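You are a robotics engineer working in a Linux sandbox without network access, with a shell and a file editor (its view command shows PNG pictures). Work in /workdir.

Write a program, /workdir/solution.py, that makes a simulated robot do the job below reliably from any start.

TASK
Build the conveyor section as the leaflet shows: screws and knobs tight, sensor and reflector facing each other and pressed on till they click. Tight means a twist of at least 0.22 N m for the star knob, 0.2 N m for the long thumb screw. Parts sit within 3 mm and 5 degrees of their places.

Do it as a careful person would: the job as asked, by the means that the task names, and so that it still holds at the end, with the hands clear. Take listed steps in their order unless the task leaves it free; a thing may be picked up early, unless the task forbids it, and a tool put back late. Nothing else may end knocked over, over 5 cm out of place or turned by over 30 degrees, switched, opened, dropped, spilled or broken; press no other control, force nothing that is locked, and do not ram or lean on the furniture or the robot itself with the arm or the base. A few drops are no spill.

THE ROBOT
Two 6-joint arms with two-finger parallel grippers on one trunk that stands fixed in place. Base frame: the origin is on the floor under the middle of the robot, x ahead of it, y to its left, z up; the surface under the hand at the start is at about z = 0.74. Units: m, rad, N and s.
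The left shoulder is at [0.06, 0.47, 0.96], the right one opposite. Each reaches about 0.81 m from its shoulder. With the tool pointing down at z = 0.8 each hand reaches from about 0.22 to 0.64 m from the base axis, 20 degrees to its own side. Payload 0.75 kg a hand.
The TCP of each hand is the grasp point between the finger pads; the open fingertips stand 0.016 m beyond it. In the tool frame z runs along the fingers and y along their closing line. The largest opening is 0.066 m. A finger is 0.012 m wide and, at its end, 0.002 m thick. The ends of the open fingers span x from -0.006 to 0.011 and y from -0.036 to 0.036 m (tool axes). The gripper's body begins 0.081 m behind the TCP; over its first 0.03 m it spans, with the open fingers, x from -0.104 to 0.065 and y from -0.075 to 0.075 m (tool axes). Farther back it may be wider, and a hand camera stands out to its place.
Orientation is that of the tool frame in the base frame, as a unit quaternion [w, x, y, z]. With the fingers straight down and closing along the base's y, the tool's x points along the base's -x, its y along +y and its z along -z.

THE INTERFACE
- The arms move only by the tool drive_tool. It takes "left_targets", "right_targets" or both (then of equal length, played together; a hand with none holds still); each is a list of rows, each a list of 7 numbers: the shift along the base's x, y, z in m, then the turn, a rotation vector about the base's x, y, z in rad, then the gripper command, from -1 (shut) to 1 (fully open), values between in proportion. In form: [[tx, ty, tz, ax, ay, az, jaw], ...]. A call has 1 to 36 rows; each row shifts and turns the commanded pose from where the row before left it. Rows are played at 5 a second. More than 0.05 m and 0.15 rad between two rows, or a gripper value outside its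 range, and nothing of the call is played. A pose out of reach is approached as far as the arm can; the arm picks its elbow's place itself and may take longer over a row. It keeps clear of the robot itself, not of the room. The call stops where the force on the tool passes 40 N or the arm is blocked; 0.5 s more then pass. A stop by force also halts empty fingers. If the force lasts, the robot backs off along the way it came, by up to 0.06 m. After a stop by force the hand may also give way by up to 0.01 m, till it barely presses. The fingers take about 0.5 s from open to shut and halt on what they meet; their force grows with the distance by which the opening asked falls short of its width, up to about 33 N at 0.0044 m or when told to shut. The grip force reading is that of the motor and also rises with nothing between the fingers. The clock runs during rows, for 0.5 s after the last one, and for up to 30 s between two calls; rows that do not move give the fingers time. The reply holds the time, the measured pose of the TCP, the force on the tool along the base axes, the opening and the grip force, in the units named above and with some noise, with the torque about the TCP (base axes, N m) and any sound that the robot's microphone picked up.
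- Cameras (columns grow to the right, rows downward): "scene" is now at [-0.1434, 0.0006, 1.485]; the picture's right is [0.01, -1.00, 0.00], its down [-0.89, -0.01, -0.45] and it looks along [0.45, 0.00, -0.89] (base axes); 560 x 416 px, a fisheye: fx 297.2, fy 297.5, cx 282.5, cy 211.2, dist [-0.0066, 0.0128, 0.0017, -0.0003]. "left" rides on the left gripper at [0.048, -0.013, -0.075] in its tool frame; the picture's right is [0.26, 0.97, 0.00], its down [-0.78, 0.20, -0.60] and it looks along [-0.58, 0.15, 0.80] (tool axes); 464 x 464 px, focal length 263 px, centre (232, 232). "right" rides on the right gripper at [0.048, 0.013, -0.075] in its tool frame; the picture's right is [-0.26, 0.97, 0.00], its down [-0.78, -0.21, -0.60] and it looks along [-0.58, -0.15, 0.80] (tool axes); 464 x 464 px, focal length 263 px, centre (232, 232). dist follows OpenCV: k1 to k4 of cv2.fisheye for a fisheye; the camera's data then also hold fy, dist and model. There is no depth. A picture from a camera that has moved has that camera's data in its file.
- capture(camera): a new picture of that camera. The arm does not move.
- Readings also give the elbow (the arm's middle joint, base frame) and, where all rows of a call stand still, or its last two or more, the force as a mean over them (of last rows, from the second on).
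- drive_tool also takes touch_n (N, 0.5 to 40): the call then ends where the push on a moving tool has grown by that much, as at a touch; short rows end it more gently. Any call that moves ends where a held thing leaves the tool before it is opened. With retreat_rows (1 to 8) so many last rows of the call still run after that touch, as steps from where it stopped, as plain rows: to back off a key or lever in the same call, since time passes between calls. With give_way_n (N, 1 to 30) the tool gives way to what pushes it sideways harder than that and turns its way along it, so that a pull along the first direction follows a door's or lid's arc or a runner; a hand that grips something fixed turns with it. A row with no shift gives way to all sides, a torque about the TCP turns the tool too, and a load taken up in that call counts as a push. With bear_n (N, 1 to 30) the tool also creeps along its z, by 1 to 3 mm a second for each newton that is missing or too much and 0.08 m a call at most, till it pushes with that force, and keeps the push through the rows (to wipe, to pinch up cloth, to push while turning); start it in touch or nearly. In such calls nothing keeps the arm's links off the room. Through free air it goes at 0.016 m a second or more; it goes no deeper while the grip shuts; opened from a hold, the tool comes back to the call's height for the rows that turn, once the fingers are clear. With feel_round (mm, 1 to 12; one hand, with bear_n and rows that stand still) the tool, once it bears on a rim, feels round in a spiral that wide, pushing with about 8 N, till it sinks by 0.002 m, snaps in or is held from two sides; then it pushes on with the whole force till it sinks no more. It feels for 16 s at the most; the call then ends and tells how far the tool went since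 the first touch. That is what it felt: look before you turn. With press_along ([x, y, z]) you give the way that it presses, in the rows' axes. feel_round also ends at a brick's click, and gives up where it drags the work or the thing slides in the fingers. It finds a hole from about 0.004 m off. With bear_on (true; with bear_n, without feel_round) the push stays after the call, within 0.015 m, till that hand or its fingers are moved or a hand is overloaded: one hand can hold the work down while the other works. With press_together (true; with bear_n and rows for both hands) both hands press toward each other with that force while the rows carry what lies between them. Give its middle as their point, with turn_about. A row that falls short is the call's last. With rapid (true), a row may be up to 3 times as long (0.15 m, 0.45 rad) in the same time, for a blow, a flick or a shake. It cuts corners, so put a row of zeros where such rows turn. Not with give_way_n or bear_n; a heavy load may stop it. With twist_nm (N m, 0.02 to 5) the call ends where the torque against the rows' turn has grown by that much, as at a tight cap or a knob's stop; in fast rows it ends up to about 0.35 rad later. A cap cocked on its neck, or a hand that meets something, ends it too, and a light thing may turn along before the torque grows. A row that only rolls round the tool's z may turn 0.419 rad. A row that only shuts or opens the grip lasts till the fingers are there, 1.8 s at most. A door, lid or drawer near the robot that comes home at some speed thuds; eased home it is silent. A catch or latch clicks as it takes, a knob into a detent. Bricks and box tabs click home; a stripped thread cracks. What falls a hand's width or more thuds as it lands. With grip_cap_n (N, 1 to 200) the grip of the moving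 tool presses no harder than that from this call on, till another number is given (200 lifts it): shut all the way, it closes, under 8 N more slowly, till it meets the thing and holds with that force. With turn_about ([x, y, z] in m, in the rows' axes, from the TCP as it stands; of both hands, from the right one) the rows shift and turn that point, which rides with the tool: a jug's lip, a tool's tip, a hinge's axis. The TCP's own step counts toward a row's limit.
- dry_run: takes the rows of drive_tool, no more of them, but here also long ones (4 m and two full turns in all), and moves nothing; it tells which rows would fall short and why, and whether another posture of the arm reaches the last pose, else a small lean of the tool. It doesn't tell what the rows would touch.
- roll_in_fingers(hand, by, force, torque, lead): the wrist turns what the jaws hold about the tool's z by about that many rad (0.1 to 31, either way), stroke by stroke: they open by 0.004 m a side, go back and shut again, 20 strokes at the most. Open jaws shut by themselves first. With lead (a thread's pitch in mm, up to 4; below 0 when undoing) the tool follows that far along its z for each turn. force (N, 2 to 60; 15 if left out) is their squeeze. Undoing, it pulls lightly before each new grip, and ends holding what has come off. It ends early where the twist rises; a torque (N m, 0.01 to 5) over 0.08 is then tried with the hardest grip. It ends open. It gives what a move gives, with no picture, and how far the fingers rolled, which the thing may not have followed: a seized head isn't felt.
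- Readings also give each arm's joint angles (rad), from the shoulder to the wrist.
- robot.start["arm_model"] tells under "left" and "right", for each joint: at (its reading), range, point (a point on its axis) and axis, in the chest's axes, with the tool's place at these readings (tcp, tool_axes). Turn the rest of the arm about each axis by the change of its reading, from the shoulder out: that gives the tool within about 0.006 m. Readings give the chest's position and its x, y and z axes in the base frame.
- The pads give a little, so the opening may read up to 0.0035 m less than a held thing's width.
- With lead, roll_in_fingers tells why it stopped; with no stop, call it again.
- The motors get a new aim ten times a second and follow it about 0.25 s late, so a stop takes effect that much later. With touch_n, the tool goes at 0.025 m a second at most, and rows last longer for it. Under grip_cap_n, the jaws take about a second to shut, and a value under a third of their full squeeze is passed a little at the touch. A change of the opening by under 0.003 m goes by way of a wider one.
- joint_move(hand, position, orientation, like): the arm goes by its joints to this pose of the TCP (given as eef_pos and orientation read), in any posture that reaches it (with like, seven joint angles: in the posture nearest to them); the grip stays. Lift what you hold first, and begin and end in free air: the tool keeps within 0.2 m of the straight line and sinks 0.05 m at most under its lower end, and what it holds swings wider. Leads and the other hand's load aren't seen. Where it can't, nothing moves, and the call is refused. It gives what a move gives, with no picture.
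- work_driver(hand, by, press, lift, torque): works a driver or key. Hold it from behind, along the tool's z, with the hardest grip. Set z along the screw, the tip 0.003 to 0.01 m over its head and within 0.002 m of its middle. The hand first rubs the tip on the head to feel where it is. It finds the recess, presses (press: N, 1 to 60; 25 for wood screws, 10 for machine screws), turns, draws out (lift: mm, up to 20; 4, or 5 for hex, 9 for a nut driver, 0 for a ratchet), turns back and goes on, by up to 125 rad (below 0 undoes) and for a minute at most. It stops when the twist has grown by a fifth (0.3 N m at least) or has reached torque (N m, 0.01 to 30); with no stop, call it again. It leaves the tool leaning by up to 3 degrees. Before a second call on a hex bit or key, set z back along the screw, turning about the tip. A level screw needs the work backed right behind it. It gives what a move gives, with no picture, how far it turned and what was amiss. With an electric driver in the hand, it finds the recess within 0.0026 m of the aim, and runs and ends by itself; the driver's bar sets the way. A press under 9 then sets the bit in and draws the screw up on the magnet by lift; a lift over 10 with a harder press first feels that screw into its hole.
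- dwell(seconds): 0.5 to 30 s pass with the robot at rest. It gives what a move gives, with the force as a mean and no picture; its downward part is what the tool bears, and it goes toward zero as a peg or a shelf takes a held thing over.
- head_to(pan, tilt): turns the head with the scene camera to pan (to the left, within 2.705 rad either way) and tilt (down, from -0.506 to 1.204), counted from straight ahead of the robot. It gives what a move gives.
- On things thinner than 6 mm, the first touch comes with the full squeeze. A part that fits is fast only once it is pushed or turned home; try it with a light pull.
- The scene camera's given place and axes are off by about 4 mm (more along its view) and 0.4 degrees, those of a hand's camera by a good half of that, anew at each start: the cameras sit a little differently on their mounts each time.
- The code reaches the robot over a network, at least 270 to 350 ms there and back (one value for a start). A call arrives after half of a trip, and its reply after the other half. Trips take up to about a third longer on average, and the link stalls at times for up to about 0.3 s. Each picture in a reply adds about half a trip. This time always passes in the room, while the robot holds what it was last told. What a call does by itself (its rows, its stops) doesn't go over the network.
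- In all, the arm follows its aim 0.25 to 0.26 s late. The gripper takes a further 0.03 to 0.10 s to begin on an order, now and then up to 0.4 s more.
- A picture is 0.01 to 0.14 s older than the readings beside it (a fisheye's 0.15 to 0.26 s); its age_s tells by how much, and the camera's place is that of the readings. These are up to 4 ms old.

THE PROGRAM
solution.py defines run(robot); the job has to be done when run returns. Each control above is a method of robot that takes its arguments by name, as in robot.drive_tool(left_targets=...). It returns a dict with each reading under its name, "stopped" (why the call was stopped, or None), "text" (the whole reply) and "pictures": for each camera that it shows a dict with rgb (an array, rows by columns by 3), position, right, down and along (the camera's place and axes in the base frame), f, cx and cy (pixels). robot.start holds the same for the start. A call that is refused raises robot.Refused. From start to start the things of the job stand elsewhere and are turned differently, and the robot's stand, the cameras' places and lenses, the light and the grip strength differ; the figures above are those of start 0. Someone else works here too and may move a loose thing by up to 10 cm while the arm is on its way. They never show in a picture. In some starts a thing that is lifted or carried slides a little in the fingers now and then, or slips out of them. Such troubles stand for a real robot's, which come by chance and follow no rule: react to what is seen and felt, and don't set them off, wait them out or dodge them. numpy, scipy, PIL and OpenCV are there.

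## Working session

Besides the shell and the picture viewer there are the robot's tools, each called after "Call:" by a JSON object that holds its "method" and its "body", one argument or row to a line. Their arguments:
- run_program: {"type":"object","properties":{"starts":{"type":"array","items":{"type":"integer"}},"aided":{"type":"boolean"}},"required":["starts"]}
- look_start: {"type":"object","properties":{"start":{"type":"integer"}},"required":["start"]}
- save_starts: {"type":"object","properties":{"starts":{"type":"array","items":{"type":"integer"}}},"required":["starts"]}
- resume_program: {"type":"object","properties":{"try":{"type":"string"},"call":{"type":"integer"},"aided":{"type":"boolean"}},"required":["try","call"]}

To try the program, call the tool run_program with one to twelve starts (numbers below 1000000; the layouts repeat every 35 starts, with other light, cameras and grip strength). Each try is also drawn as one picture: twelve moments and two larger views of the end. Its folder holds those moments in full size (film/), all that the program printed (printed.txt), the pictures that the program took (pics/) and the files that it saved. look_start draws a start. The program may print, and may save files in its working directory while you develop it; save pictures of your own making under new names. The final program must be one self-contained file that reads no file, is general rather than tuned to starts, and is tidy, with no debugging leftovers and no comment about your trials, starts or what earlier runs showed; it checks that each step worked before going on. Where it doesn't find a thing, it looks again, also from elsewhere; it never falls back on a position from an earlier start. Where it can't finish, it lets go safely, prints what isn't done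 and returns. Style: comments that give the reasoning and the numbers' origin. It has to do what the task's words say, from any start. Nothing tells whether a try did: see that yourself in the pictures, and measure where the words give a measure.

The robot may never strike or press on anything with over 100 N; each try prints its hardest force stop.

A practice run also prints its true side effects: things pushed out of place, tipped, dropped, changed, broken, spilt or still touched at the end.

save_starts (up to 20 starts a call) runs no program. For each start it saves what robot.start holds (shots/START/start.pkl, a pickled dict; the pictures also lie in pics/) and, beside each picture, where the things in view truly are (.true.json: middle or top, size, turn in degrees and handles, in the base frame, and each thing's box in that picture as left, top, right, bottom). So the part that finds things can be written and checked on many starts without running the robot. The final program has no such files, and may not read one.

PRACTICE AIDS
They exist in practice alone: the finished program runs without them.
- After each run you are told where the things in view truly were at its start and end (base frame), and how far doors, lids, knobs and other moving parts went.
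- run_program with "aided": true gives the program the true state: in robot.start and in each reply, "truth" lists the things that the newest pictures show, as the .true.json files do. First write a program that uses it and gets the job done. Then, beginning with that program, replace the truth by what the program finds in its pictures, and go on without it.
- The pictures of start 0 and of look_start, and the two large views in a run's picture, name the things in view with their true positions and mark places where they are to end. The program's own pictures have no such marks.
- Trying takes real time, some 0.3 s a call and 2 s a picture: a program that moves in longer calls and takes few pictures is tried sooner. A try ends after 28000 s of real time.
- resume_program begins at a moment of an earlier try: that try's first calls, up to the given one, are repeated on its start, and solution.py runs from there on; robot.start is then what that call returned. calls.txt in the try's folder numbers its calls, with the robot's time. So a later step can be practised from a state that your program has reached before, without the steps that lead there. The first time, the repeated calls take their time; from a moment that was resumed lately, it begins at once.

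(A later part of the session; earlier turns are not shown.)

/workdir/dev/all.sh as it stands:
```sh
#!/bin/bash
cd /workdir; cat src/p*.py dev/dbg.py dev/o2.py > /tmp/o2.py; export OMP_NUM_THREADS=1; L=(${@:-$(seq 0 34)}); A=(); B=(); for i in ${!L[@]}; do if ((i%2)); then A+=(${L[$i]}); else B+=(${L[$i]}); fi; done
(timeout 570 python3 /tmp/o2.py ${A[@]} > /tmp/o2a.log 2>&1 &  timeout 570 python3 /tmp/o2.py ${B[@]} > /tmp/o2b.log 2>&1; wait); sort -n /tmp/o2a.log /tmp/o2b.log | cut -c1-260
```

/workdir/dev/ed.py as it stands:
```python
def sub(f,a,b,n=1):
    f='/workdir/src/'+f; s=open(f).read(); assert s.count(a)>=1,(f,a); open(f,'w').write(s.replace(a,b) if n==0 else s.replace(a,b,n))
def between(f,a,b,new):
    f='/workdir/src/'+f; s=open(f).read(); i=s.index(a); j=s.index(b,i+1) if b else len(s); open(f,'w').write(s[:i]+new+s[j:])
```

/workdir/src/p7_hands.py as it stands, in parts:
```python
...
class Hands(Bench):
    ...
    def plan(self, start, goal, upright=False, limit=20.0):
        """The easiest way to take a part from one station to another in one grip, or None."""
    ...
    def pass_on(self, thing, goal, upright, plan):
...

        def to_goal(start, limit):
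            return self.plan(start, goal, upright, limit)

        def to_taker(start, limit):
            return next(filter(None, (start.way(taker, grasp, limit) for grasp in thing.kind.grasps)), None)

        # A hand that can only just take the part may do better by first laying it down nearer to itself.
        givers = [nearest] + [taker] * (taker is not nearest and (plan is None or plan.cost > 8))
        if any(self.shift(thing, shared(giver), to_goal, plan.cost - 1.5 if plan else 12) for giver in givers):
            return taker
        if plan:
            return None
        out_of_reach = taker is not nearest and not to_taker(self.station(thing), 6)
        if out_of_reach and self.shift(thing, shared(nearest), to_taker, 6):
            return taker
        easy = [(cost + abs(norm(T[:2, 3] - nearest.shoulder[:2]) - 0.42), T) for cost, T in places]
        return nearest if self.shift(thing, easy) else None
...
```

```bash
cd /workdir; pkill -f /tmp/o2.py; sleep 1; python3 - <<'E'
exec(open('dev/ed.py').read())
sub('p7_hands.py','''        givers = [nearest] + [taker] * (taker is not nearest and (plan is None or plan.cost > 8))
''','''        givers = [nearest] if taker is nearest or (plan and plan.cost < 8) else [nearest, taker]
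''')
E
grep -n "\] \* (\|\] \* [a-z]" src/p*.py | cut -c1-170; dev/all.sh
```

```text
src/p2_vision.py:22:        circle = np.c_[np.cos(turn), np.sin(turn), 0 * turn] * radius / math.cos(math.pi / count)
src/p2_vision.py:42:            self.ring(np.array(start) + np.eye(3)[axis] * length * end, radius, axis)
src/p2_vision.py:70:            a, b = (d[:, :2] ** 2).sum(1), (o[:, :2] * d[:, :2]).sum(1)
src/p2_vision.py:198:            where = ((pixels + k * along)[:, None] + normals[:, None] * steps[:, None]).astype(np.float32)
src/p3_parts.py:96:    star = (mean + lobe * np.cos(5 * turn))[:, None] * np.c_[np.cos(turn), np.sin(turn)]
src/p3_parts.py:97:    for outline, z in ((star, under), (star, rim), (star * face, top), (star[::2] * recess, top)):
src/p4_overview.py:166:        return float((self.signs[kind] * self.open * (0.5 + 0.5 * self.on_bench))[mask].mean()) if mask.any() else 0.0
src/p4_overview.py:170:        marks = self.signs[kind] * (self.dark if kind in (KNOB, SCREW) else 1)
src/p5_robot.py:60:        q = self.reading("joint angles")[[0, 1, 3, 4, 5, 6]] * (m, 1, 1, m, 1, m)
src/p5_robot.py:170:            rows += [[*(step / count).tolist(), self.jaw]] * count
src/p5_robot.py:219:        return [at_height(T, start[2, 3] * (1 - s) + goal[2, 3] * s) for T, s in zip(poses, shares)]
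src/p5_robot.py:241:        self.aim = self.aim + np.eye(6)[5] * turn
src/p5_robot.py:242:        return self.play([[0, 0, 0, *(axis * turn / count).tolist(), self.jaw]] * count, rapid=step > 0.147, **options)
src/p6_bench.py:238:                merits = [sight.merit(kind, found) / STOCK[kind][1] * (self.missing(kind) > 0) for kind, found in finds]
src/p7_hands.py:99:        self.solids = solids + [(kind.shape, T)] * taking
src/p7_hands.py:187:        swings = [swivelled(found.T, pads, axes[:, 1] * swing * DEG) for swing in np.arange(-18, 18.1, 1.5)]
src/p7_hands.py:236:        thing.T = righted(thing.kind, shifted(goal, gap(arm.tool(), tool)[:3] * (1, 1, 0)))
src/p8_job.py:154:        self.rig.frame_moved(0.009, 0.05, shifted(reached, gap(arm.tool(), reached @ grasp)[:3] * (1, 1, 0)))
src/p8_job.py:340:            along = grip[:3, 0] * (1, 1, 0)  # the pads centre the stop between them, but do not shift it along them
src/p8_job.py:567:            loose += [place] * (not self.is_done(place))
0 carries 21 t 34 lead 40 right | shifts: rail knob rail screw | hard: screw 3.80/-52 | tilt:  
1 carries 19 t 14 lead 54 left | shifts: rail rail screw knob | hard: screw 4.27/-58 screw 3.80/-58 | tilt:  
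2 carries 21 t 18 lead 40 left | shifts: rail rail screw knob knob reflector | hard:  | tilt:  
3 carries 21 t 18 lead 40 left | shifts: rail rail screw knob knob reflector | hard: screw 4.86/-58 | tilt:  
4 carries 20 t 15 lead 42 left | shifts: rail rail knob knob reflector | hard: screw 4.74/-52 screw 4.72/-70 | tilt: screw 18/37 
5 carries 23 t 43 lead 40 right | shifts: rail screw rail reflector screw | hard: screw 4.11/-64 screw 4.27/-58 | tilt:  
6 carries 23 t 22 lead 48 left | shifts: rail screw rail screw screw knob knob reflector | hard: screw 6.19/-58 | tilt: roller 24/40 screw 18/37 
7 carries 23 t 60 lead 48 right | shifts: rail knob rail screw screw | hard: screw 3.56/-58 screw 4.36/-64 sensor 6.49/24 | tilt: roller 18/40 
8 carries 21 t 14 lead 55 left | shifts: rail screw reflector rail knob knob | hard: stop 3.99/-6 screw 5.50/-76 screw 5.11/-52 | tilt: roller 36/40 stop 24/24 
9 carries 20 t 15 lead 48 left | shifts: rail rail knob knob reflector | hard: screw 3.69/-52 | tilt:  
10 carries 25 t 42 lead 42 right | shifts: rail sensor rail knob stop screw knob | hard: screw 3.70/-52 | tilt:  
11 carries 21 t 20 lead 45 left | shifts: rail rail screw knob knob reflector | hard: screw 3.58/-46 screw 3.61/-46 | tilt: roller 18/40 
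12 carries 21 t 16 lead 40 left | shifts: rail rail knob knob* reflector sensor | hard: stop 4.54/42 | tilt: roller 18/40 
13 carries 20 t 15 lead 50 left | shifts: rail rail knob knob reflector | hard: reflector 4.74/-18 | tilt:  
14 carries 20 t 18 lead 40 left | shifts: rail rail knob knob reflector | hard: screw 5.93/-70 sensor 4.86/18 | tilt: screw 18/37 
15 carries 19 t 15 lead 47 left | shifts: rail rail knob reflector | hard: screw 5.15/-64 screw 5.05/-58 | tilt: screw 18/37 
16 carries 23 t 46 lead 47 right | shifts: screw rail rail screw knob | hard: screw 3.51/-52 | tilt: roller 18/40 
17 carries 21 t 16 lead 46 left | shifts: rail rail roller knob knob reflector | hard: screw 3.60/-58 | tilt: roller 18/40 
18 carries 21 t 17 lead 42 left | shifts: rail rail screw knob knob reflector | hard: sensor 5.86/-24 | tilt: roller 24/40 
19 carries 21 t 16 lead 47 left | shifts: rail rail screw screw knob knob | hard: screw 3.96/-46 reflector 3.68/-18 | tilt: roller 18/40 
20 carries 24 t 41 lead 42 right | shifts: knob rail rail stop screw knob | hard: screw 5.25/-64 | tilt:  
21 carries 20 t 14 lead 49 left | shifts: rail rail knob knob reflector | hard: screw 3.69/-58 | tilt: roller 24/40 
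22 carries 20 t 22 lead 43 left | shifts: rail rail screw knob knob | hard:  | tilt:  
23 carries 20 t 15 lead 41 left | shifts: rail rail knob knob reflector | hard:  | tilt: roller 24/40 
24 carries 20 t 15 lead 41 left | shifts: rail rail knob knob reflector | hard: screw 4.06/-58 screw 4.77/-52 sensor 4.60/-18 | tilt: roller 36/40 screw 18/37 
25 carries 24 t 48 lead 41 right | shifts: rail reflector knob rail screw screw | hard:  | tilt:  
26 carries 21 t 18 lead 53 left | shifts: rail knob rail screw knob reflector | hard: screw 4.41/-58 reflector 4.15/12 | tilt:  
27 carries 20 t 14 lead 40 left | shifts: rail knob rail knob reflector | hard: sensor 3.85/12 | tilt:  
28 carries 20 t 19 lead 40 left | shifts: rail rail knob knob reflector | hard: screw 4.92/-70 screw 4.07/-58 sensor 5.00/18 | tilt:  
29 carries 20 t 11 lead 48 left | shifts: rail rail roller knob knob | hard: screw 4.26/-52 reflector 4.11/-18 | tilt:  
30 carries 20 t 17 lead 52 left | shifts: rail rail knob knob reflector | hard: screw 4.98/-64 | tilt:  
31 carries 22 t 20 lead 42 left | shifts: rail knob reflector rail screw knob sensor | hard: stop 6.00/30 | tilt:  
32 carries 20 t 15 lead 40 left | shifts: rail rail knob knob sensor | hard: stop 5.88/36 screw 5.43/-70 | tilt: roller 30/40 
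33 carries 21 t 21 lead 51 left | shifts: rail rail screw knob knob reflector | hard: reflector 6.41/24 | tilt: roller 18/40 
34 carries 20 t 18 lead 53 left | shifts: rail rail screw knob knob | hard: screw 3.97/-52 reflector 6.42/24 sensor 5.21/18 | tilt:  
```

```bash
cd /workdir; cat final.sh; ./final.sh; python3 -m py_compile solution.py && echo ok; python3 dev/lint.py solution.py | grep -v "unused local"; wc solution.py; grep -n "open(\|pickle\|savez\|imwrite\|truth" solution.py | head
```

```text
#!/bin/bash
cat /workdir/src/p*.py | grep -v '^\s*say(\|^\s*\(self\.\)\?rig\.note(\|^\s*checkpoint(\|Counted(' > ${1:-/workdir/solution.py}
ok
unused globals {'run'}
unused attrs set()
unknown attrs {'EDGE'}
long lines 0 lines 2619
  2619  18163 138706 solution.py
```

Call:
{"method": "run_program", "body": {
  "starts": [1116,1127,1065,1066,1067,1068,1069,1071,1072,1073,1074,1075],
  "aided": false
}}

```text
start 1116: the program ran to its end; ended at 798 s after 388 calls; force stops 0; side effects: none; picture: runs/042_start1116/film.png
truly, at the start (base frame, m): conveyor frame middle [0.512, 0.147, 0.785], turned -90.0 degrees; short steel roller middle [0.315, 0.491, 0.762], turned -91.0 degrees; short steel roller middle [0.365, 0.49, 0.762], turned -91.0 degrees; short steel roller middle [0.415, 0.489, 0.762], turned -91.0 degrees; short steel roller middle [0.465, 0.487, 0.762], turned -91.0 degrees; short steel roller middle [0.515, 0.486, 0.762], turned -91.0 degrees; short steel roller middle [0.565, 0.485, 0.762], turned -91.0 degrees; guide rail middle [0.305, 0.178, 0.751], turned -98.0 degrees; guide rail middle [0.457, 0.361, 0.751], turned 178.0 degrees; end stop middle [0.597, -0.226, 0.762], turned -168.0 degrees; star knob middle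 [0.326, -0.254, 0.752], turned -47.0 degrees; star knob middle [0.375, 0.204, 0.752], turned 112.0 degrees; long thumb screw middle [0.457, -0.296, 0.749], turned 67.0 degrees; long thumb screw middle [0.489, -0.075, 0.749], turned 93.0 degrees; light sensor middle [0.648, -0.103, 0.76], turned -63.0 degrees; reflector middle [0.387, 0.002, 0.76], turned 176.0 degrees
truly, at the end (base frame, m): conveyor frame middle [0.386, 0.217, 0.785], turned -90.0 degrees; short steel roller middle [0.385, 0.215, 0.786], turned -180.0 degrees; short steel roller middle [0.385, 0.315, 0.786], turned -180.0 degrees; short steel roller middle [0.387, 0.365, 0.786], turned -180.0 degrees; short steel roller middle [0.384, 0.265, 0.786], turned -180.0 degrees; short steel roller middle [0.508, 0.382, 0.754], turned -36.0 degrees; short steel roller middle [0.385, 0.165, 0.786], turned -180.0 degrees; guide rail middle [0.415, 0.602, 0.751], turned 0.0 degrees; guide rail middle [0.467, 0.683, 0.751], turned 160.0 degrees; end stop middle [0.597, -0.226, 0.762], turned -168.0 degrees; star knob middle [0.326, -0.254, 0.752], turned -47.0 degrees; star knob middle [0.378, 0.657, 0.752], turned -169.0 degrees; long thumb screw middle [0.457, -0.296, 0.749], turned 67.0 degrees; long thumb screw middle [0.489, -0.075, 0.749], turned 93.0 degrees; light sensor middle [0.648, -0.103, 0.76], turned -63.0 degrees; reflector middle [0.433, 0.645, 0.76], turned 180.0 degrees
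While fitting the roller 5: the roller slipped out of the fingers.
While fitting the roller 6: the roller is no longer where it was.
While fitting the roller 6: the roller is no longer where it was.
While fitting the roller 6: the roller is no longer where it was.
While fitting the roller 6: the roller is no longer where it was.
While fitting the roller 6: the roller is no longer where it was.
While fitting the roller 6: the roller is no longer where it was.
While fitting the roller 6: the roller is no longer where it was.
Not done: roller 6, end stop, far thumb screw, near thumb screw, far rail, near rail, far star knob, near star knob, reflector, light sensor.

start 1127: the program ran to its end; ended at 1975 s after 1015 calls; force stops 0; side effects: none; picture: runs/042_start1127/film.png
truly, at the start (base frame, m): conveyor frame middle [0.569, 0.083, 0.785], turned 89.0 degrees; short steel roller middle [0.44, 0.404, 0.762], turned -101.0 degrees; short steel roller middle [0.489, 0.394, 0.762], turned -101.0 degrees; short steel roller middle [0.538, 0.385, 0.762], turned -101.0 degrees; short steel roller middle [0.587, 0.375, 0.762], turned -101.0 degrees; short steel roller middle [0.636, 0.366, 0.762], turned -101.0 degrees; short steel roller middle [0.685, 0.357, 0.762], turned -101.0 degrees; guide rail middle [0.338, 0.05, 0.751], turned -93.0 degrees; guide rail middle [0.423, 0.071, 0.751], turned -88.0 degrees; end stop middle [0.378, -0.387, 0.762], turned 175.0 degrees; star knob middle [0.574, -0.212, 0.752], turned 160.0 degrees; star knob middle [0.388, -0.142, 0.752], turned -31.0 degrees; long thumb screw middle [0.372, -0.276, 0.749], turned -175.0 degrees; long thumb screw middle [0.474, -0.202, 0.749], turned -176.0 degrees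; light sensor middle [0.555, -0.391, 0.76], turned 10.0 degrees; reflector middle [0.626, -0.321, 0.76], turned 3.0 degrees
truly, at the end (base frame, m): conveyor frame middle [0.423, 0.136, 0.785], turned 85.0 degrees; short steel roller middle [0.426, 0.188, 0.786], turned 175.0 degrees; short steel roller middle [0.432, 0.237, 0.786], turned 175.0 degrees; short steel roller middle [0.422, 0.139, 0.786], turned 175.0 degrees; short steel roller middle [0.418, 0.089, 0.786], turned 175.0 degrees; short steel roller middle [0.416, 0.037, 0.786], turned 175.0 degrees; short steel roller middle [0.41, -0.012, 0.786], turned 175.0 degrees; guide rail middle [0.498, 0.105, 0.807], turned -95.0 degrees; guide rail middle [0.345, 0.119, 0.807], turned -95.0 degrees; end stop middle [0.437, 0.287, 0.804], turned 85.0 degrees; star knob middle [0.345, 0.12, 0.83], turned -14.0 degrees; star knob middle [0.498, 0.106, 0.83], turned 141.0 degrees; long thumb screw middle [0.401, 0.295, 0.809], turned -68.0 degrees; long thumb screw middle [0.473, 0.289, 0.809], turned -76.0 degrees; light sensor middle [0.507, 0.206, 0.838], turned 85.0 degrees; reflector middle [0.353, 0.219, 0.838], turned 85.0 degrees
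The conveyor section is built.

start 1065: the program ran to its end; ended at 852 s after 402 calls; force stops 0; side effects: none; picture: runs/042_start1065/film.png
truly, at the start (base frame, m): conveyor frame middle [0.518, 0.104, 0.785], turned -91.0 degrees; short steel roller middle [0.315, 0.454, 0.762], turned -98.0 degrees; short steel roller middle [0.364, 0.447, 0.762], turned -98.0 degrees; short steel roller middle [0.414, 0.44, 0.762], turned -98.0 degrees; short steel roller middle [0.463, 0.433, 0.762], turned -98.0 degrees; short steel roller middle [0.513, 0.426, 0.762], turned -98.0 degrees; short steel roller middle [0.562, 0.419, 0.762], turned -98.0 degrees; guide rail middle [0.325, 0.069, 0.751], turned 88.0 degrees; guide rail middle [0.388, 0.125, 0.751], turned -95.0 degrees; end stop middle [0.458, -0.127, 0.762], turned -71.0 degrees; star knob middle [0.274, 0.076, 0.752], turned -90.0 degrees; star knob middle [0.63, -0.144, 0.752], turned 33.0 degrees; long thumb screw middle [0.349, -0.165, 0.75], turned -116.0 degrees; long thumb screw middle [0.623, -0.238, 0.749], turned 112.0 degrees; light sensor middle [0.316, -0.365, 0.76], turned 123.0 degrees; reflector middle [0.485, -0.207, 0.76], turned 89.0 degrees
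truly, at the end (base frame, m): conveyor frame middle [0.407, 0.141, 0.785], turned -98.0 degrees; short steel roller middle [0.4, 0.09, 0.786], turned 172.0 degrees; short steel roller middle [0.411, 0.189, 0.786], turned 172.0 degrees; short steel roller middle [0.419, 0.239, 0.786], turned 172.0 degrees; short steel roller middle [0.426, 0.288, 0.786], turned 172.0 degrees; short steel roller middle [0.504, 0.374, 0.761], turned -105.0 degrees; short steel roller middle [0.406, 0.139, 0.786], turned 172.0 degrees; guide rail middle [0.423, 0.559, 0.751], turned 170.0 degrees; guide rail middle [0.426, 0.604, 0.751], turned -10.0 degrees; end stop middle [0.458, -0.127, 0.762], turned -71.0 degrees; star knob middle [0.274, 0.076, 0.752], turned -90.0 degrees; star knob middle [0.63, -0.144, 0.752], turned 33.0 degrees; long thumb screw middle [0.349, -0.165, 0.75], turned -116.0 degrees; long thumb screw middle [0.623, -0.238, 0.749], turned 112.0 degrees; light sensor middle [0.316, -0.365, 0.76], turned 123.0 degrees; reflector middle [0.485, -0.207, 0.76], turned 89.0 degrees
While bringing the frame near: the guide rail is no longer where it was.
While bringing the frame near: the guide rail slipped out of the fingers.
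While fitting the roller 3: the roller slipped out of the fingers.
While fitting the roller 6: the roller is no longer where it was.
While fitting the roller 6: the roller is no longer where it was.
While fitting the roller 6: the roller is no longer where it was.
While fitting the roller 6: the roller is no longer where it was.
While fitting the roller 6: the roller is no longer where it was.
While fitting the roller 6: the roller is no longer where it was.
While fitting the roller 6: the roller is no longer where it was.
Not done: roller 6, end stop, far thumb screw, near thumb screw, far rail, near rail, far star knob, near star knob, reflector, light sensor.

start 1066: the program ran to its end; ended at 1774 s after 928 calls; force stops 0; side effects: none; picture: runs/042_start1066/film.png
truly, at the start (base frame, m): conveyor frame middle [0.543, -0.11, 0.785], turned -88.0 degrees; short steel roller middle [0.418, 0.301, 0.762], turned -107.0 degrees; short steel roller middle [0.466, 0.287, 0.762], turned -107.0 degrees; short steel roller middle [0.514, 0.272, 0.762], turned -107.0 degrees; short steel roller middle [0.562, 0.258, 0.762], turned -107.0 degrees; short steel roller middle [0.61, 0.243, 0.762], turned -107.0 degrees; short steel roller middle [0.657, 0.229, 0.762], turned -107.0 degrees; guide rail middle [0.308, -0.035, 0.751], turned -90.0 degrees; guide rail middle [0.387, -0.083, 0.751], turned -84.0 degrees; end stop middle [0.423, -0.349, 0.762], turned -65.0 degrees; star knob middle [0.271, -0.322, 0.752], turned 129.0 degrees; star knob middle [0.327, -0.438, 0.752], turned -128.0 degrees; long thumb screw middle [0.275, -0.237, 0.749], turned 8.0 degrees; long thumb screw middle [0.571, -0.431, 0.749], turned 90.0 degrees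; light sensor middle [0.317, -0.561, 0.76], turned 114.0 degrees; reflector middle [0.588, -0.315, 0.76], turned 11.0 degrees
truly, at the end (base frame, m): conveyor frame middle [0.407, -0.128, 0.785], turned -91.0 degrees; short steel roller middle [0.405, -0.181, 0.786], turned -1.0 degrees; short steel roller middle [0.406, -0.13, 0.786], turned -1.0 degrees; short steel roller middle [0.41, -0.03, 0.786], turned -1.0 degrees; short steel roller middle [0.407, -0.08, 0.786], turned -1.0 degrees; short steel roller middle [0.405, -0.231, 0.786], turned -1.0 degrees; short steel roller middle [0.412, 0.02, 0.786], turned -1.0 degrees; guide rail middle [0.484, -0.107, 0.807], turned -91.0 degrees; guide rail middle [0.331, -0.103, 0.807], turned -91.0 degrees; end stop middle [0.404, -0.279, 0.804], turned -92.0 degrees; star knob middle [0.484, -0.107, 0.83], turned 142.0 degrees; star knob middle [0.33, -0.103, 0.83], turned 69.0 degrees; long thumb screw middle [0.439, -0.286, 0.809], turned 19.0 degrees; long thumb screw middle [0.367, -0.284, 0.809], turned 157.0 degrees; light sensor middle [0.328, -0.203, 0.838], turned -91.0 degrees; reflector middle [0.482, -0.207, 0.838], turned -92.0 degrees
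While fitting the end stop: the end stop is no longer where it was.
The conveyor section is built.

start 1067: the program ran to its end; ended at 2013 s after 1010 calls; force stops 0; side effects: none; picture: runs/042_start1067/film.png
truly, at the start (base frame, m): conveyor frame middle [0.547, 0.078, 0.785], turned -89.0 degrees; short steel roller middle [0.329, 0.426, 0.762], turned -90.0 degrees; short steel roller middle [0.379, 0.425, 0.762], turned -90.0 degrees; short steel roller middle [0.697, 0.402, 0.754], turned 94.0 degrees; short steel roller middle [0.415, 0.238, 0.754], turned 90.0 degrees; short steel roller middle [0.529, 0.425, 0.762], turned -90.0 degrees; short steel roller middle [0.579, 0.425, 0.762], turned -90.0 degrees; guide rail middle [0.295, 0.185, 0.751], turned -92.0 degrees; guide rail middle [0.352, 0.113, 0.751], turned -89.0 degrees; end stop middle [0.568, -0.17, 0.762], turned 102.0 degrees; star knob middle [0.311, -0.161, 0.752], turned 51.0 degrees; star knob middle [0.334, -0.075, 0.752], turned 174.0 degrees; long thumb screw middle [0.309, -0.349, 0.749], turned 18.0 degrees; long thumb screw middle [0.402, -0.418, 0.75], turned -22.0 degrees; light sensor middle [0.397, -0.172, 0.76], turned -45.0 degrees; reflector middle [0.474, -0.339, 0.76], turned -125.0 degrees
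truly, at the end (base frame, m): conveyor frame middle [0.399, 0.14, 0.785], turned -101.0 degrees; short steel roller middle [0.419, 0.235, 0.786], turned -11.0 degrees; short steel roller middle [0.428, 0.284, 0.786], turned -11.0 degrees; short steel roller middle [0.389, 0.088, 0.786], turned 169.0 degrees; short steel roller middle [0.377, 0.041, 0.786], turned 169.0 degrees; short steel roller middle [0.408, 0.186, 0.786], turned -11.0 degrees; short steel roller middle [0.398, 0.137, 0.786], turned -11.0 degrees; guide rail middle [0.479, 0.148, 0.807], turned -101.0 degrees; guide rail middle [0.328, 0.178, 0.807], turned -101.0 degrees; end stop middle [0.37, -0.008, 0.804], turned -101.0 degrees; star knob middle [0.328, 0.178, 0.83], turned -169.0 degrees; star knob middle [0.479, 0.147, 0.83], turned -4.0 degrees; long thumb screw middle [0.404, -0.021, 0.809], turned 139.0 degrees; long thumb screw middle [0.333, -0.007, 0.809], turned 147.0 degrees; light sensor middle [0.309, 0.079, 0.838], turned -101.0 degrees; reflector middle [0.46, 0.049, 0.838], turned -101.0 degrees
While bringing the frame near: the roller is no longer where it was.
While fitting the roller 6: the roller is no longer where it was.
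While fitting the light sensor: the light sensor is not fast and square on its pin.
The conveyor section is built.

start 1068: the program ran to its end; ended at 2583 s after 1256 calls; force stops 0; side effects: none; picture: runs/042_start1068/film.png
truly, at the start (base frame, m): conveyor frame middle [0.533, 0.141, 0.785], turned -96.0 degrees; short steel roller middle [0.313, 0.466, 0.762], turned -89.0 degrees; short steel roller middle [0.363, 0.467, 0.762], turned -89.0 degrees; short steel roller middle [0.413, 0.467, 0.762], turned -89.0 degrees; short steel roller middle [0.463, 0.468, 0.762], turned -89.0 degrees; short steel roller middle [0.513, 0.468, 0.762], turned -89.0 degrees; short steel roller middle [0.726, 0.44, 0.754], turned -83.0 degrees; guide rail middle [0.291, 0.147, 0.751], turned -88.0 degrees; guide rail middle [0.368, 0.154, 0.751], turned -96.0 degrees; end stop middle [0.544, -0.132, 0.762], turned 27.0 degrees; star knob middle [0.454, -0.092, 0.752], turned -64.0 degrees; star knob middle [0.423, -0.36, 0.752], turned 161.0 degrees; long thumb screw middle [0.314, -0.082, 0.75], turned -48.0 degrees; long thumb screw middle [0.651, -0.26, 0.749], turned 4.0 degrees; light sensor middle [0.348, -0.387, 0.76], turned -127.0 degrees; reflector middle [0.306, -0.279, 0.76], turned -75.0 degrees
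truly, at the end (base frame, m): conveyor frame middle [0.395, 0.204, 0.785], turned -91.0 degrees; short steel roller middle [0.397, 0.201, 0.786], turned -1.0 degrees; short steel roller middle [0.398, 0.302, 0.786], turned -1.0 degrees; short steel roller middle [0.396, 0.351, 0.786], turned 179.0 degrees; short steel roller middle [0.397, 0.252, 0.786], turned -1.0 degrees; short steel roller middle [0.394, 0.151, 0.786], turned -1.0 degrees; short steel roller middle [0.395, 0.101, 0.786], turned -1.0 degrees; guide rail middle [0.473, 0.224, 0.807], turned -91.0 degrees; guide rail middle [0.318, 0.228, 0.807], turned -91.0 degrees; end stop middle [0.393, 0.052, 0.804], turned -91.0 degrees; star knob middle [0.472, 0.225, 0.83], turned 125.0 degrees; star knob middle [0.318, 0.228, 0.83], turned 8.0 degrees; long thumb screw middle [0.356, 0.047, 0.809], turned 73.0 degrees; long thumb screw middle [0.428, 0.046, 0.809], turned 126.0 degrees; light sensor middle [0.316, 0.128, 0.838], turned -91.0 degrees; reflector middle [0.47, 0.125, 0.838], turned -91.0 degrees
While fitting the roller 1: the roller would not go into its place.
While fitting the roller 2: the roller slipped out of the fingers.
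While fitting the light sensor: the frame is no longer where it was.
Then: the frame was not found.
While fitting the light sensor: the frame is no longer where it was.
Then: the frame was not found.
While fitting the light sensor: the light sensor did not click.
The conveyor section is built.

start 1069: the program ran to its end; ended at 1832 s after 984 calls; force stops 0; side effects: none; picture: runs/042_start1069/film.png
truly, at the start (base frame, m): conveyor frame middle [0.531, -0.04, 0.785], turned -92.0 degrees; short steel roller middle [0.451, 0.324, 0.762], turned -76.0 degrees; short steel roller middle [0.499, 0.336, 0.762], turned -76.0 degrees; short steel roller middle [0.548, 0.348, 0.762], turned -76.0 degrees; short steel roller middle [0.596, 0.36, 0.762], turned -76.0 degrees; short steel roller middle [0.645, 0.372, 0.762], turned -76.0 degrees; short steel roller middle [0.693, 0.385, 0.762], turned -76.0 degrees; guide rail middle [0.306, -0.115, 0.751], turned 90.0 degrees; guide rail middle [0.363, 0.034, 0.751], turned -83.0 degrees; end stop middle [0.576, -0.321, 0.762], turned -17.0 degrees; star knob middle [0.394, -0.242, 0.752], turned -98.0 degrees; star knob middle [0.447, -0.49, 0.752], turned 129.0 degrees; long thumb screw middle [0.368, -0.184, 0.749], turned 109.0 degrees; long thumb screw middle [0.531, -0.438, 0.749], turned 147.0 degrees; light sensor middle [0.372, -0.298, 0.76], turned 93.0 degrees; reflector middle [0.476, -0.254, 0.76], turned 114.0 degrees
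truly, at the end (base frame, m): conveyor frame middle [0.384, 0.064, 0.785], turned -93.0 degrees; short steel roller middle [0.393, 0.211, 0.786], turned -3.0 degrees; short steel roller middle [0.39, 0.161, 0.786], turned -3.0 degrees; short steel roller middle [0.386, 0.112, 0.786], turned -3.0 degrees; short steel roller middle [0.386, 0.062, 0.786], turned -3.0 degrees; short steel roller middle [0.381, 0.013, 0.786], turned -3.0 degrees; short steel roller middle [0.381, -0.039, 0.786], turned -3.0 degrees; guide rail middle [0.461, 0.084, 0.807], turned 87.0 degrees; guide rail middle [0.308, 0.091, 0.807], turned -93.0 degrees; end stop middle [0.377, -0.088, 0.804], turned -93.0 degrees; star knob middle [0.462, 0.083, 0.83], turned 80.0 degrees; star knob middle [0.308, 0.091, 0.83], turned -7.0 degrees; long thumb screw middle [0.34, -0.091, 0.809], turned -176.0 degrees; long thumb screw middle [0.412, -0.095, 0.809], turned 80.0 degrees; light sensor middle [0.303, -0.009, 0.838], turned -93.0 degrees; reflector middle [0.457, -0.017, 0.838], turned -92.0 degrees
While fitting the far star knob: the star knob has slid off the wrist's axis.
While fitting the reflector: the reflector is not fast and square on its pin.
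The conveyor section is built.

start 1071: the program ran to its end; ended at 1803 s after 916 calls; force stops 0; side effects: none; picture: runs/042_start1071/film.png
truly, at the start (base frame, m): conveyor frame middle [0.536, 0.099, 0.785], turned -85.0 degrees; short steel roller middle [0.313, 0.396, 0.762], turned -71.0 degrees; short steel roller middle [0.361, 0.412, 0.762], turned -71.0 degrees; short steel roller middle [0.408, 0.428, 0.762], turned -71.0 degrees; short steel roller middle [0.455, 0.444, 0.762], turned -71.0 degrees; short steel roller middle [0.503, 0.461, 0.762], turned -71.0 degrees; short steel roller middle [0.726, 0.443, 0.754], turned -106.0 degrees; guide rail middle [0.331, 0.131, 0.751], turned -90.0 degrees; guide rail middle [0.372, 0.057, 0.751], turned -90.0 degrees; end stop middle [0.381, -0.147, 0.762], turned 76.0 degrees; star knob middle [0.279, -0.098, 0.752], turned -133.0 degrees; star knob middle [0.427, -0.359, 0.752], turned 49.0 degrees; long thumb screw middle [0.495, -0.315, 0.75], turned 2.0 degrees; long thumb screw middle [0.519, -0.226, 0.749], turned -93.0 degrees; light sensor middle [0.35, -0.391, 0.76], turned -165.0 degrees; reflector middle [0.666, -0.168, 0.76], turned 100.0 degrees
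truly, at the end (base frame, m): conveyor frame middle [0.395, 0.132, 0.785], turned -94.0 degrees; short steel roller middle [0.402, 0.229, 0.786], turned -4.0 degrees; short steel roller middle [0.405, 0.279, 0.786], turned -4.0 degrees; short steel roller middle [0.398, 0.179, 0.786], turned -4.0 degrees; short steel roller middle [0.395, 0.13, 0.786], turned -4.0 degrees; short steel roller middle [0.39, 0.08, 0.786], turned -4.0 degrees; short steel roller middle [0.39, 0.03, 0.786], turned 176.0 degrees; guide rail middle [0.473, 0.15, 0.807], turned -93.0 degrees; guide rail middle [0.319, 0.161, 0.807], turned -94.0 degrees; end stop middle [0.385, -0.018, 0.804], turned -94.0 degrees; star knob middle [0.473, 0.15, 0.83], turned -39.0 degrees; star knob middle [0.32, 0.16, 0.83], turned 34.0 degrees; long thumb screw middle [0.349, -0.022, 0.809], turned 129.0 degrees; long thumb screw middle [0.421, -0.027, 0.809], turned 89.0 degrees; light sensor middle [0.313, 0.06, 0.838], turned -94.0 degrees; reflector middle [0.467, 0.05, 0.838], turned -93.0 degrees
The conveyor section is built.

start 1072: the program ran to its end; ended at 1783 s after 916 calls; force stops 0; side effects: none; picture: runs/042_start1072/film.png
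truly, at the start (base frame, m): conveyor frame middle [0.451, -0.03, 0.785], turned -85.0 degrees; short steel roller middle [0.33, 0.337, 0.762], turned -108.0 degrees; short steel roller middle [0.378, 0.322, 0.762], turned -108.0 degrees; short steel roller middle [0.426, 0.307, 0.762], turned -108.0 degrees; short steel roller middle [0.473, 0.292, 0.762], turned -108.0 degrees; short steel roller middle [0.521, 0.276, 0.762], turned -108.0 degrees; short steel roller middle [0.569, 0.261, 0.762], turned -108.0 degrees; guide rail middle [0.269, 0.021, 0.751], turned -91.0 degrees; guide rail middle [0.315, -0.012, 0.751], turned -90.0 degrees; end stop middle [0.625, -0.372, 0.762], turned -122.0 degrees; star knob middle [0.278, -0.444, 0.752], turned 83.0 degrees; star knob middle [0.276, -0.293, 0.752], turned 18.0 degrees; long thumb screw middle [0.404, -0.259, 0.75], turned -67.0 degrees; long thumb screw middle [0.347, -0.594, 0.75], turned -149.0 degrees; light sensor middle [0.27, -0.182, 0.76], turned -150.0 degrees; reflector middle [0.591, -0.184, 0.76], turned 62.0 degrees
truly, at the end (base frame, m): conveyor frame middle [0.375, 0.03, 0.785], turned -77.0 degrees; short steel roller middle [0.396, -0.07, 0.786], turned 13.0 degrees; short steel roller middle [0.342, 0.174, 0.786], turned 13.0 degrees; short steel roller middle [0.352, 0.125, 0.786], turned 13.0 degrees; short steel roller middle [0.363, 0.077, 0.786], turned 13.0 degrees; short steel roller middle [0.376, 0.028, 0.786], turned 13.0 degrees; short steel roller middle [0.386, -0.021, 0.786], turned 13.0 degrees; guide rail middle [0.445, 0.069, 0.807], turned -77.0 degrees; guide rail middle [0.294, 0.036, 0.807], turned -77.0 degrees; end stop middle [0.409, -0.116, 0.804],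 turned -77.0 degrees; star knob middle [0.294, 0.035, 0.83], turned -68.0 degrees; star knob middle [0.444, 0.07, 0.83], turned 118.0 degrees; long thumb screw middle [0.445, -0.115, 0.809], turned 174.0 degrees; long thumb screw middle [0.375, -0.131, 0.809], turned -157.0 degrees; light sensor middle [0.317, -0.062, 0.838], turned -77.0 degrees; reflector middle [0.467, -0.027, 0.838], turned -77.0 degrees
The conveyor section is built.

start 1073: the program ran to its end; ended at 1745 s after 869 calls; force stops 0; side effects: none; picture: runs/042_start1073/film.png
truly, at the start (base frame, m): conveyor frame middle [0.525, 0.133, 0.785], turned -94.0 degrees; short steel roller middle [0.269, 0.413, 0.754], turned 88.0 degrees; short steel roller middle [0.383, 0.472, 0.762], turned -94.0 degrees; short steel roller middle [0.433, 0.469, 0.762], turned -94.0 degrees; short steel roller middle [0.483, 0.465, 0.762], turned -94.0 degrees; short steel roller middle [0.715, 0.422, 0.754], turned -97.0 degrees; short steel roller middle [0.582, 0.458, 0.762], turned -94.0 degrees; guide rail middle [0.306, 0.134, 0.751], turned -96.0 degrees; guide rail middle [0.38, 0.169, 0.751], turned -93.0 degrees; end stop middle [0.469, -0.13, 0.762], turned -74.0 degrees; star knob middle [0.386, -0.348, 0.752], turned 118.0 degrees; star knob middle [0.325, -0.127, 0.752], turned 10.0 degrees; long thumb screw middle [0.56, -0.365, 0.749], turned 131.0 degrees; long thumb screw middle [0.454, -0.339, 0.749], turned 15.0 degrees; light sensor middle [0.309, -0.07, 0.76], turned 24.0 degrees; reflector middle [0.318, -0.183, 0.76], turned 132.0 degrees
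truly, at the end (base frame, m): conveyor frame middle [0.391, 0.204, 0.785], turned -92.0 degrees; short steel roller middle [0.394, 0.303, 0.786], turned 178.0 degrees; short steel roller middle [0.397, 0.353, 0.786], turned 178.0 degrees; short steel roller middle [0.392, 0.253, 0.786], turned 178.0 degrees; short steel roller middle [0.389, 0.203, 0.786], turned 178.0 degrees; short steel roller middle [0.389, 0.102, 0.786], turned 178.0 degrees; short steel roller middle [0.389, 0.153, 0.786], turned 178.0 degrees; guide rail middle [0.469, 0.224, 0.807], turned -92.0 degrees; guide rail middle [0.315, 0.229, 0.807], turned -92.0 degrees; end stop middle [0.386, 0.053, 0.804], turned -92.0 degrees; star knob middle [0.315, 0.23, 0.83], turned -26.0 degrees; star knob middle [0.469, 0.224, 0.83], turned 156.0 degrees; long thumb screw middle [0.349, 0.049, 0.809], turned -154.0 degrees; long thumb screw middle [0.421, 0.046, 0.809], turned 125.0 degrees; light sensor middle [0.311, 0.13, 0.838], turned -92.0 degrees; reflector middle [0.465, 0.124, 0.838], turned -92.0 degrees
The conveyor section is built.

start 1074: the program ran to its end; ended at 1870 s after 922 calls; force stops 0; side effects: none; picture: runs/042_start1074/film.png
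truly, at the start (base frame, m): conveyor frame middle [0.511, 0.13, 0.785], turned -90.0 degrees; short steel roller middle [0.333, 0.451, 0.762], turned -88.0 degrees; short steel roller middle [0.383, 0.453, 0.762], turned -88.0 degrees; short steel roller middle [0.433, 0.454, 0.762], turned -88.0 degrees; short steel roller middle [0.483, 0.456, 0.762], turned -88.0 degrees; short steel roller middle [0.533, 0.458, 0.762], turned -88.0 degrees; short steel roller middle [0.746, 0.403, 0.754], turned -103.0 degrees; guide rail middle [0.317, 0.133, 0.751], turned -89.0 degrees; guide rail middle [0.378, 0.161, 0.751], turned -84.0 degrees; end stop middle [0.33, -0.092, 0.762], turned -167.0 degrees; star knob middle [0.592, -0.245, 0.752], turned 82.0 degrees; star knob middle [0.284, -0.299, 0.752], turned -66.0 degrees; long thumb screw middle [0.64, -0.182, 0.75], turned 136.0 degrees; long thumb screw middle [0.437, -0.153, 0.749], turned 135.0 degrees; light sensor middle [0.355, -0.271, 0.76], turned -59.0 degrees; reflector middle [0.349, -0.382, 0.76], turned 20.0 degrees
truly, at the end (base frame, m): conveyor frame middle [0.371, 0.192, 0.785], turned -87.0 degrees; short steel roller middle [0.361, 0.339, 0.786], turned 3.0 degrees; short steel roller middle [0.365, 0.289, 0.786], turned 3.0 degrees; short steel roller middle [0.369, 0.239, 0.786], turned 3.0 degrees; short steel roller middle [0.37, 0.189, 0.786], turned 3.0 degrees; short steel roller middle [0.374, 0.139, 0.786], turned 3.0 degrees; short steel roller middle [0.376, 0.09, 0.786], turned -177.0 degrees; guide rail middle [0.447, 0.22, 0.807], turned -87.0 degrees; guide rail middle [0.293, 0.211, 0.807], turned -87.0 degrees; end stop middle [0.379, 0.041, 0.804], turned -87.0 degrees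; star knob middle [0.293, 0.21, 0.83], turned -78.0 degrees; star knob middle [0.446, 0.219, 0.83], turned 52.0 degrees; long thumb screw middle [0.344, 0.033, 0.809], turned 108.0 degrees; long thumb screw middle [0.416, 0.037, 0.809], turned 177.0 degrees; light sensor middle [0.299, 0.11, 0.838], turned -86.0 degrees; reflector middle [0.452, 0.119, 0.838], turned -87.0 degrees
While fitting the far star knob: the star knob is no longer where it was.
The conveyor section is built.

start 1075: the program ran to its end; ended at 1903 s after 841 calls; force stops 0; side effects: none; picture: runs/042_start1075/film.png
truly, at the start (base frame, m): conveyor frame middle [0.536, -0.097, 0.785], turned -95.0 degrees; short steel roller middle [0.374, 0.346, 0.762], turned -91.0 degrees; short steel roller middle [0.424, 0.345, 0.762], turned -91.0 degrees; short steel roller middle [0.474, 0.344, 0.762], turned -91.0 degrees; short steel roller middle [0.524, 0.343, 0.762], turned -91.0 degrees; short steel roller middle [0.498, 0.183, 0.754], turned -39.0 degrees; short steel roller middle [0.624, 0.34, 0.762], turned -91.0 degrees; guide rail middle [0.319, 0.051, 0.751], turned -93.0 degrees; guide rail middle [0.387, 0.046, 0.751], turned -89.0 degrees; end stop middle [0.437, -0.478, 0.762], turned 67.0 degrees; star knob middle [0.606, -0.41, 0.752], turned -88.0 degrees; star knob middle [0.363, -0.24, 0.752], turned -63.0 degrees; long thumb screw middle [0.64, -0.326, 0.75], turned -14.0 degrees; long thumb screw middle [0.294, -0.333, 0.749], turned 145.0 degrees; light sensor middle [0.292, -0.256, 0.76], turned 143.0 degrees; reflector middle [0.33, -0.169, 0.76], turned -98.0 degrees
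truly, at the end (base frame, m): conveyor frame middle [0.425, -0.143, 0.785], turned -88.0 degrees; short steel roller middle [0.429, -0.195, 0.786], turned 2.0 degrees; short steel roller middle [0.422, -0.045, 0.786], turned 2.0 degrees; short steel roller middle [0.426, -0.145, 0.786], turned 2.0 degrees; short steel roller middle [0.421, 0.006, 0.786], turned 2.0 degrees; short steel roller middle [0.423, -0.095, 0.786], turned 2.0 degrees; short steel roller middle [0.41, 0.008, 0.813], turned 2.0 degrees; guide rail middle [0.279, -0.035, 0.751], turned -90.0 degrees; guide rail middle [0.402, -0.533, 0.751], turned 150.0 degrees; end stop middle [0.437, -0.478, 0.762], turned 67.0 degrees; star knob middle [0.606, -0.41, 0.752], turned -88.0 degrees; star knob middle [0.486, -0.433, 0.752], turned -103.0 degrees; long thumb screw middle [0.64, -0.326, 0.75], turned -14.0 degrees; long thumb screw middle [0.294, -0.333, 0.749], turned 145.0 degrees; light sensor middle [0.292, -0.256, 0.76], turned 143.0 degrees; reflector middle [0.353, -0.37, 0.76], turned 0.0 degrees
While fitting the roller 6: the roller slipped out of the fingers.
While fitting the roller 1: the roller would not go into its place.
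While fitting the roller 1: the roller is no longer where it was.
While fitting the roller 1: the roller is no longer where it was.
While fitting the roller 1: the roller is no longer where it was.
While fitting the roller 1: the roller is no longer where it was.
While fitting the roller 1: the roller is no longer where it was.
While fitting the roller 1: the roller is no longer where it was.
Not done: roller 1, roller 6, end stop, far thumb screw, near thumb screw, far rail, near rail, far star knob, near star knob, reflector, light sensor.
```

```bash
cd /workdir; for s in 1116 1065 1075; do echo == $s; ls runs/042_start$s/pics | tail -12 | tr '\n' ' '; echo; tail -25 runs/042_start$s/calls.txt | cut -c1-170; done; grep -n "no longer where it was" src/*.py
```

```text
== 1116
401_left.json 401_left.png 409_left.json 409_left.png 411_left.json 411_left.png 418_left.json 418_left.png 420_left.json 420_left.png 422_left.json 422_left.png 
364 751.8 s joint_move
365 752.8 s drive_tool
366 754.9 s drive_tool
367 755.9 s joint_move
368 761.6 s drive_tool
369 761.9 s capture
370 765.7 s drive_tool
371 766.0 s capture
372 768.4 s joint_move
373 769.4 s joint_move
374 770.5 s drive_tool
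375 772.5 s drive_tool
376 773.6 s joint_move
377 780.3 s drive_tool
378 780.6 s capture
379 784.3 s drive_tool
380 784.7 s capture
381 787.1 s drive_tool
382 787.4 s capture
383 789.8 s joint_move
384 790.8 s joint_move
385 791.8 s drive_tool
386 793.8 s drive_tool
387 794.9 s joint_move
388 797.7 s drive_tool
== 1065
425_left.json 425_left.png 427_left.json 427_left.png 430_left.json 430_left.png 437_left.json 437_left.png 439_left.json 439_left.png 441_left.json 441_left.png 
378 807.8 s drive_tool
379 808.2 s capture
380 812.0 s drive_tool
381 812.4 s capture
382 814.9 s drive_tool
383 815.4 s capture
384 819.5 s drive_tool
385 819.8 s capture
386 822.2 s joint_move
387 823.3 s joint_move
388 824.3 s drive_tool
389 826.5 s drive_tool
390 827.6 s joint_move
391 833.4 s drive_tool
392 833.8 s capture
393 837.6 s drive_tool
394 837.9 s capture
395 840.5 s drive_tool
396 840.9 s capture
397 843.2 s joint_move
398 844.3 s joint_move
399 845.4 s drive_tool
400 847.4 s drive_tool
401 848.5 s joint_move
402 851.5 s drive_tool
== 1075
877_right.json 877_right.png 879_right.json 879_right.png 882_left.json 882_left.png 884_left.json 884_left.png 886_left.json 886_left.png 888_left.json 888_left.png 
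817 1842.6 s drive_tool
818 1842.9 s capture
819 1847.2 s drive_tool
820 1847.6 s capture
821 1852.0 s drive_tool
822 1852.3 s capture
823 1856.2 s drive_tool
824 1856.5 s capture
825 1859.8 s drive_tool
826 1860.1 s capture
827 1865.9 s drive_tool
828 1870.2 s drive_tool
829 1870.5 s capture
830 1883.3 s drive_tool
831 1883.6 s capture
832 1886.7 s drive_tool
833 1887.0 s capture
834 1889.7 s drive_tool
835 1890.0 s capture
836 1892.6 s joint_move
837 1893.7 s joint_move
838 1894.7 s drive_tool
839 1896.7 s drive_tool
840 1897.8 s joint_move
841 1903.0 s drive_tool
src/p6_bench.py:326:        raise Trouble(f"the {thing.name} is no longer where it was")
src/p8_job.py:134:            raise Trouble("the frame is no longer where it was")
src/p8_job.py:203:                    raise Trouble("the frame is no longer where it was")
```

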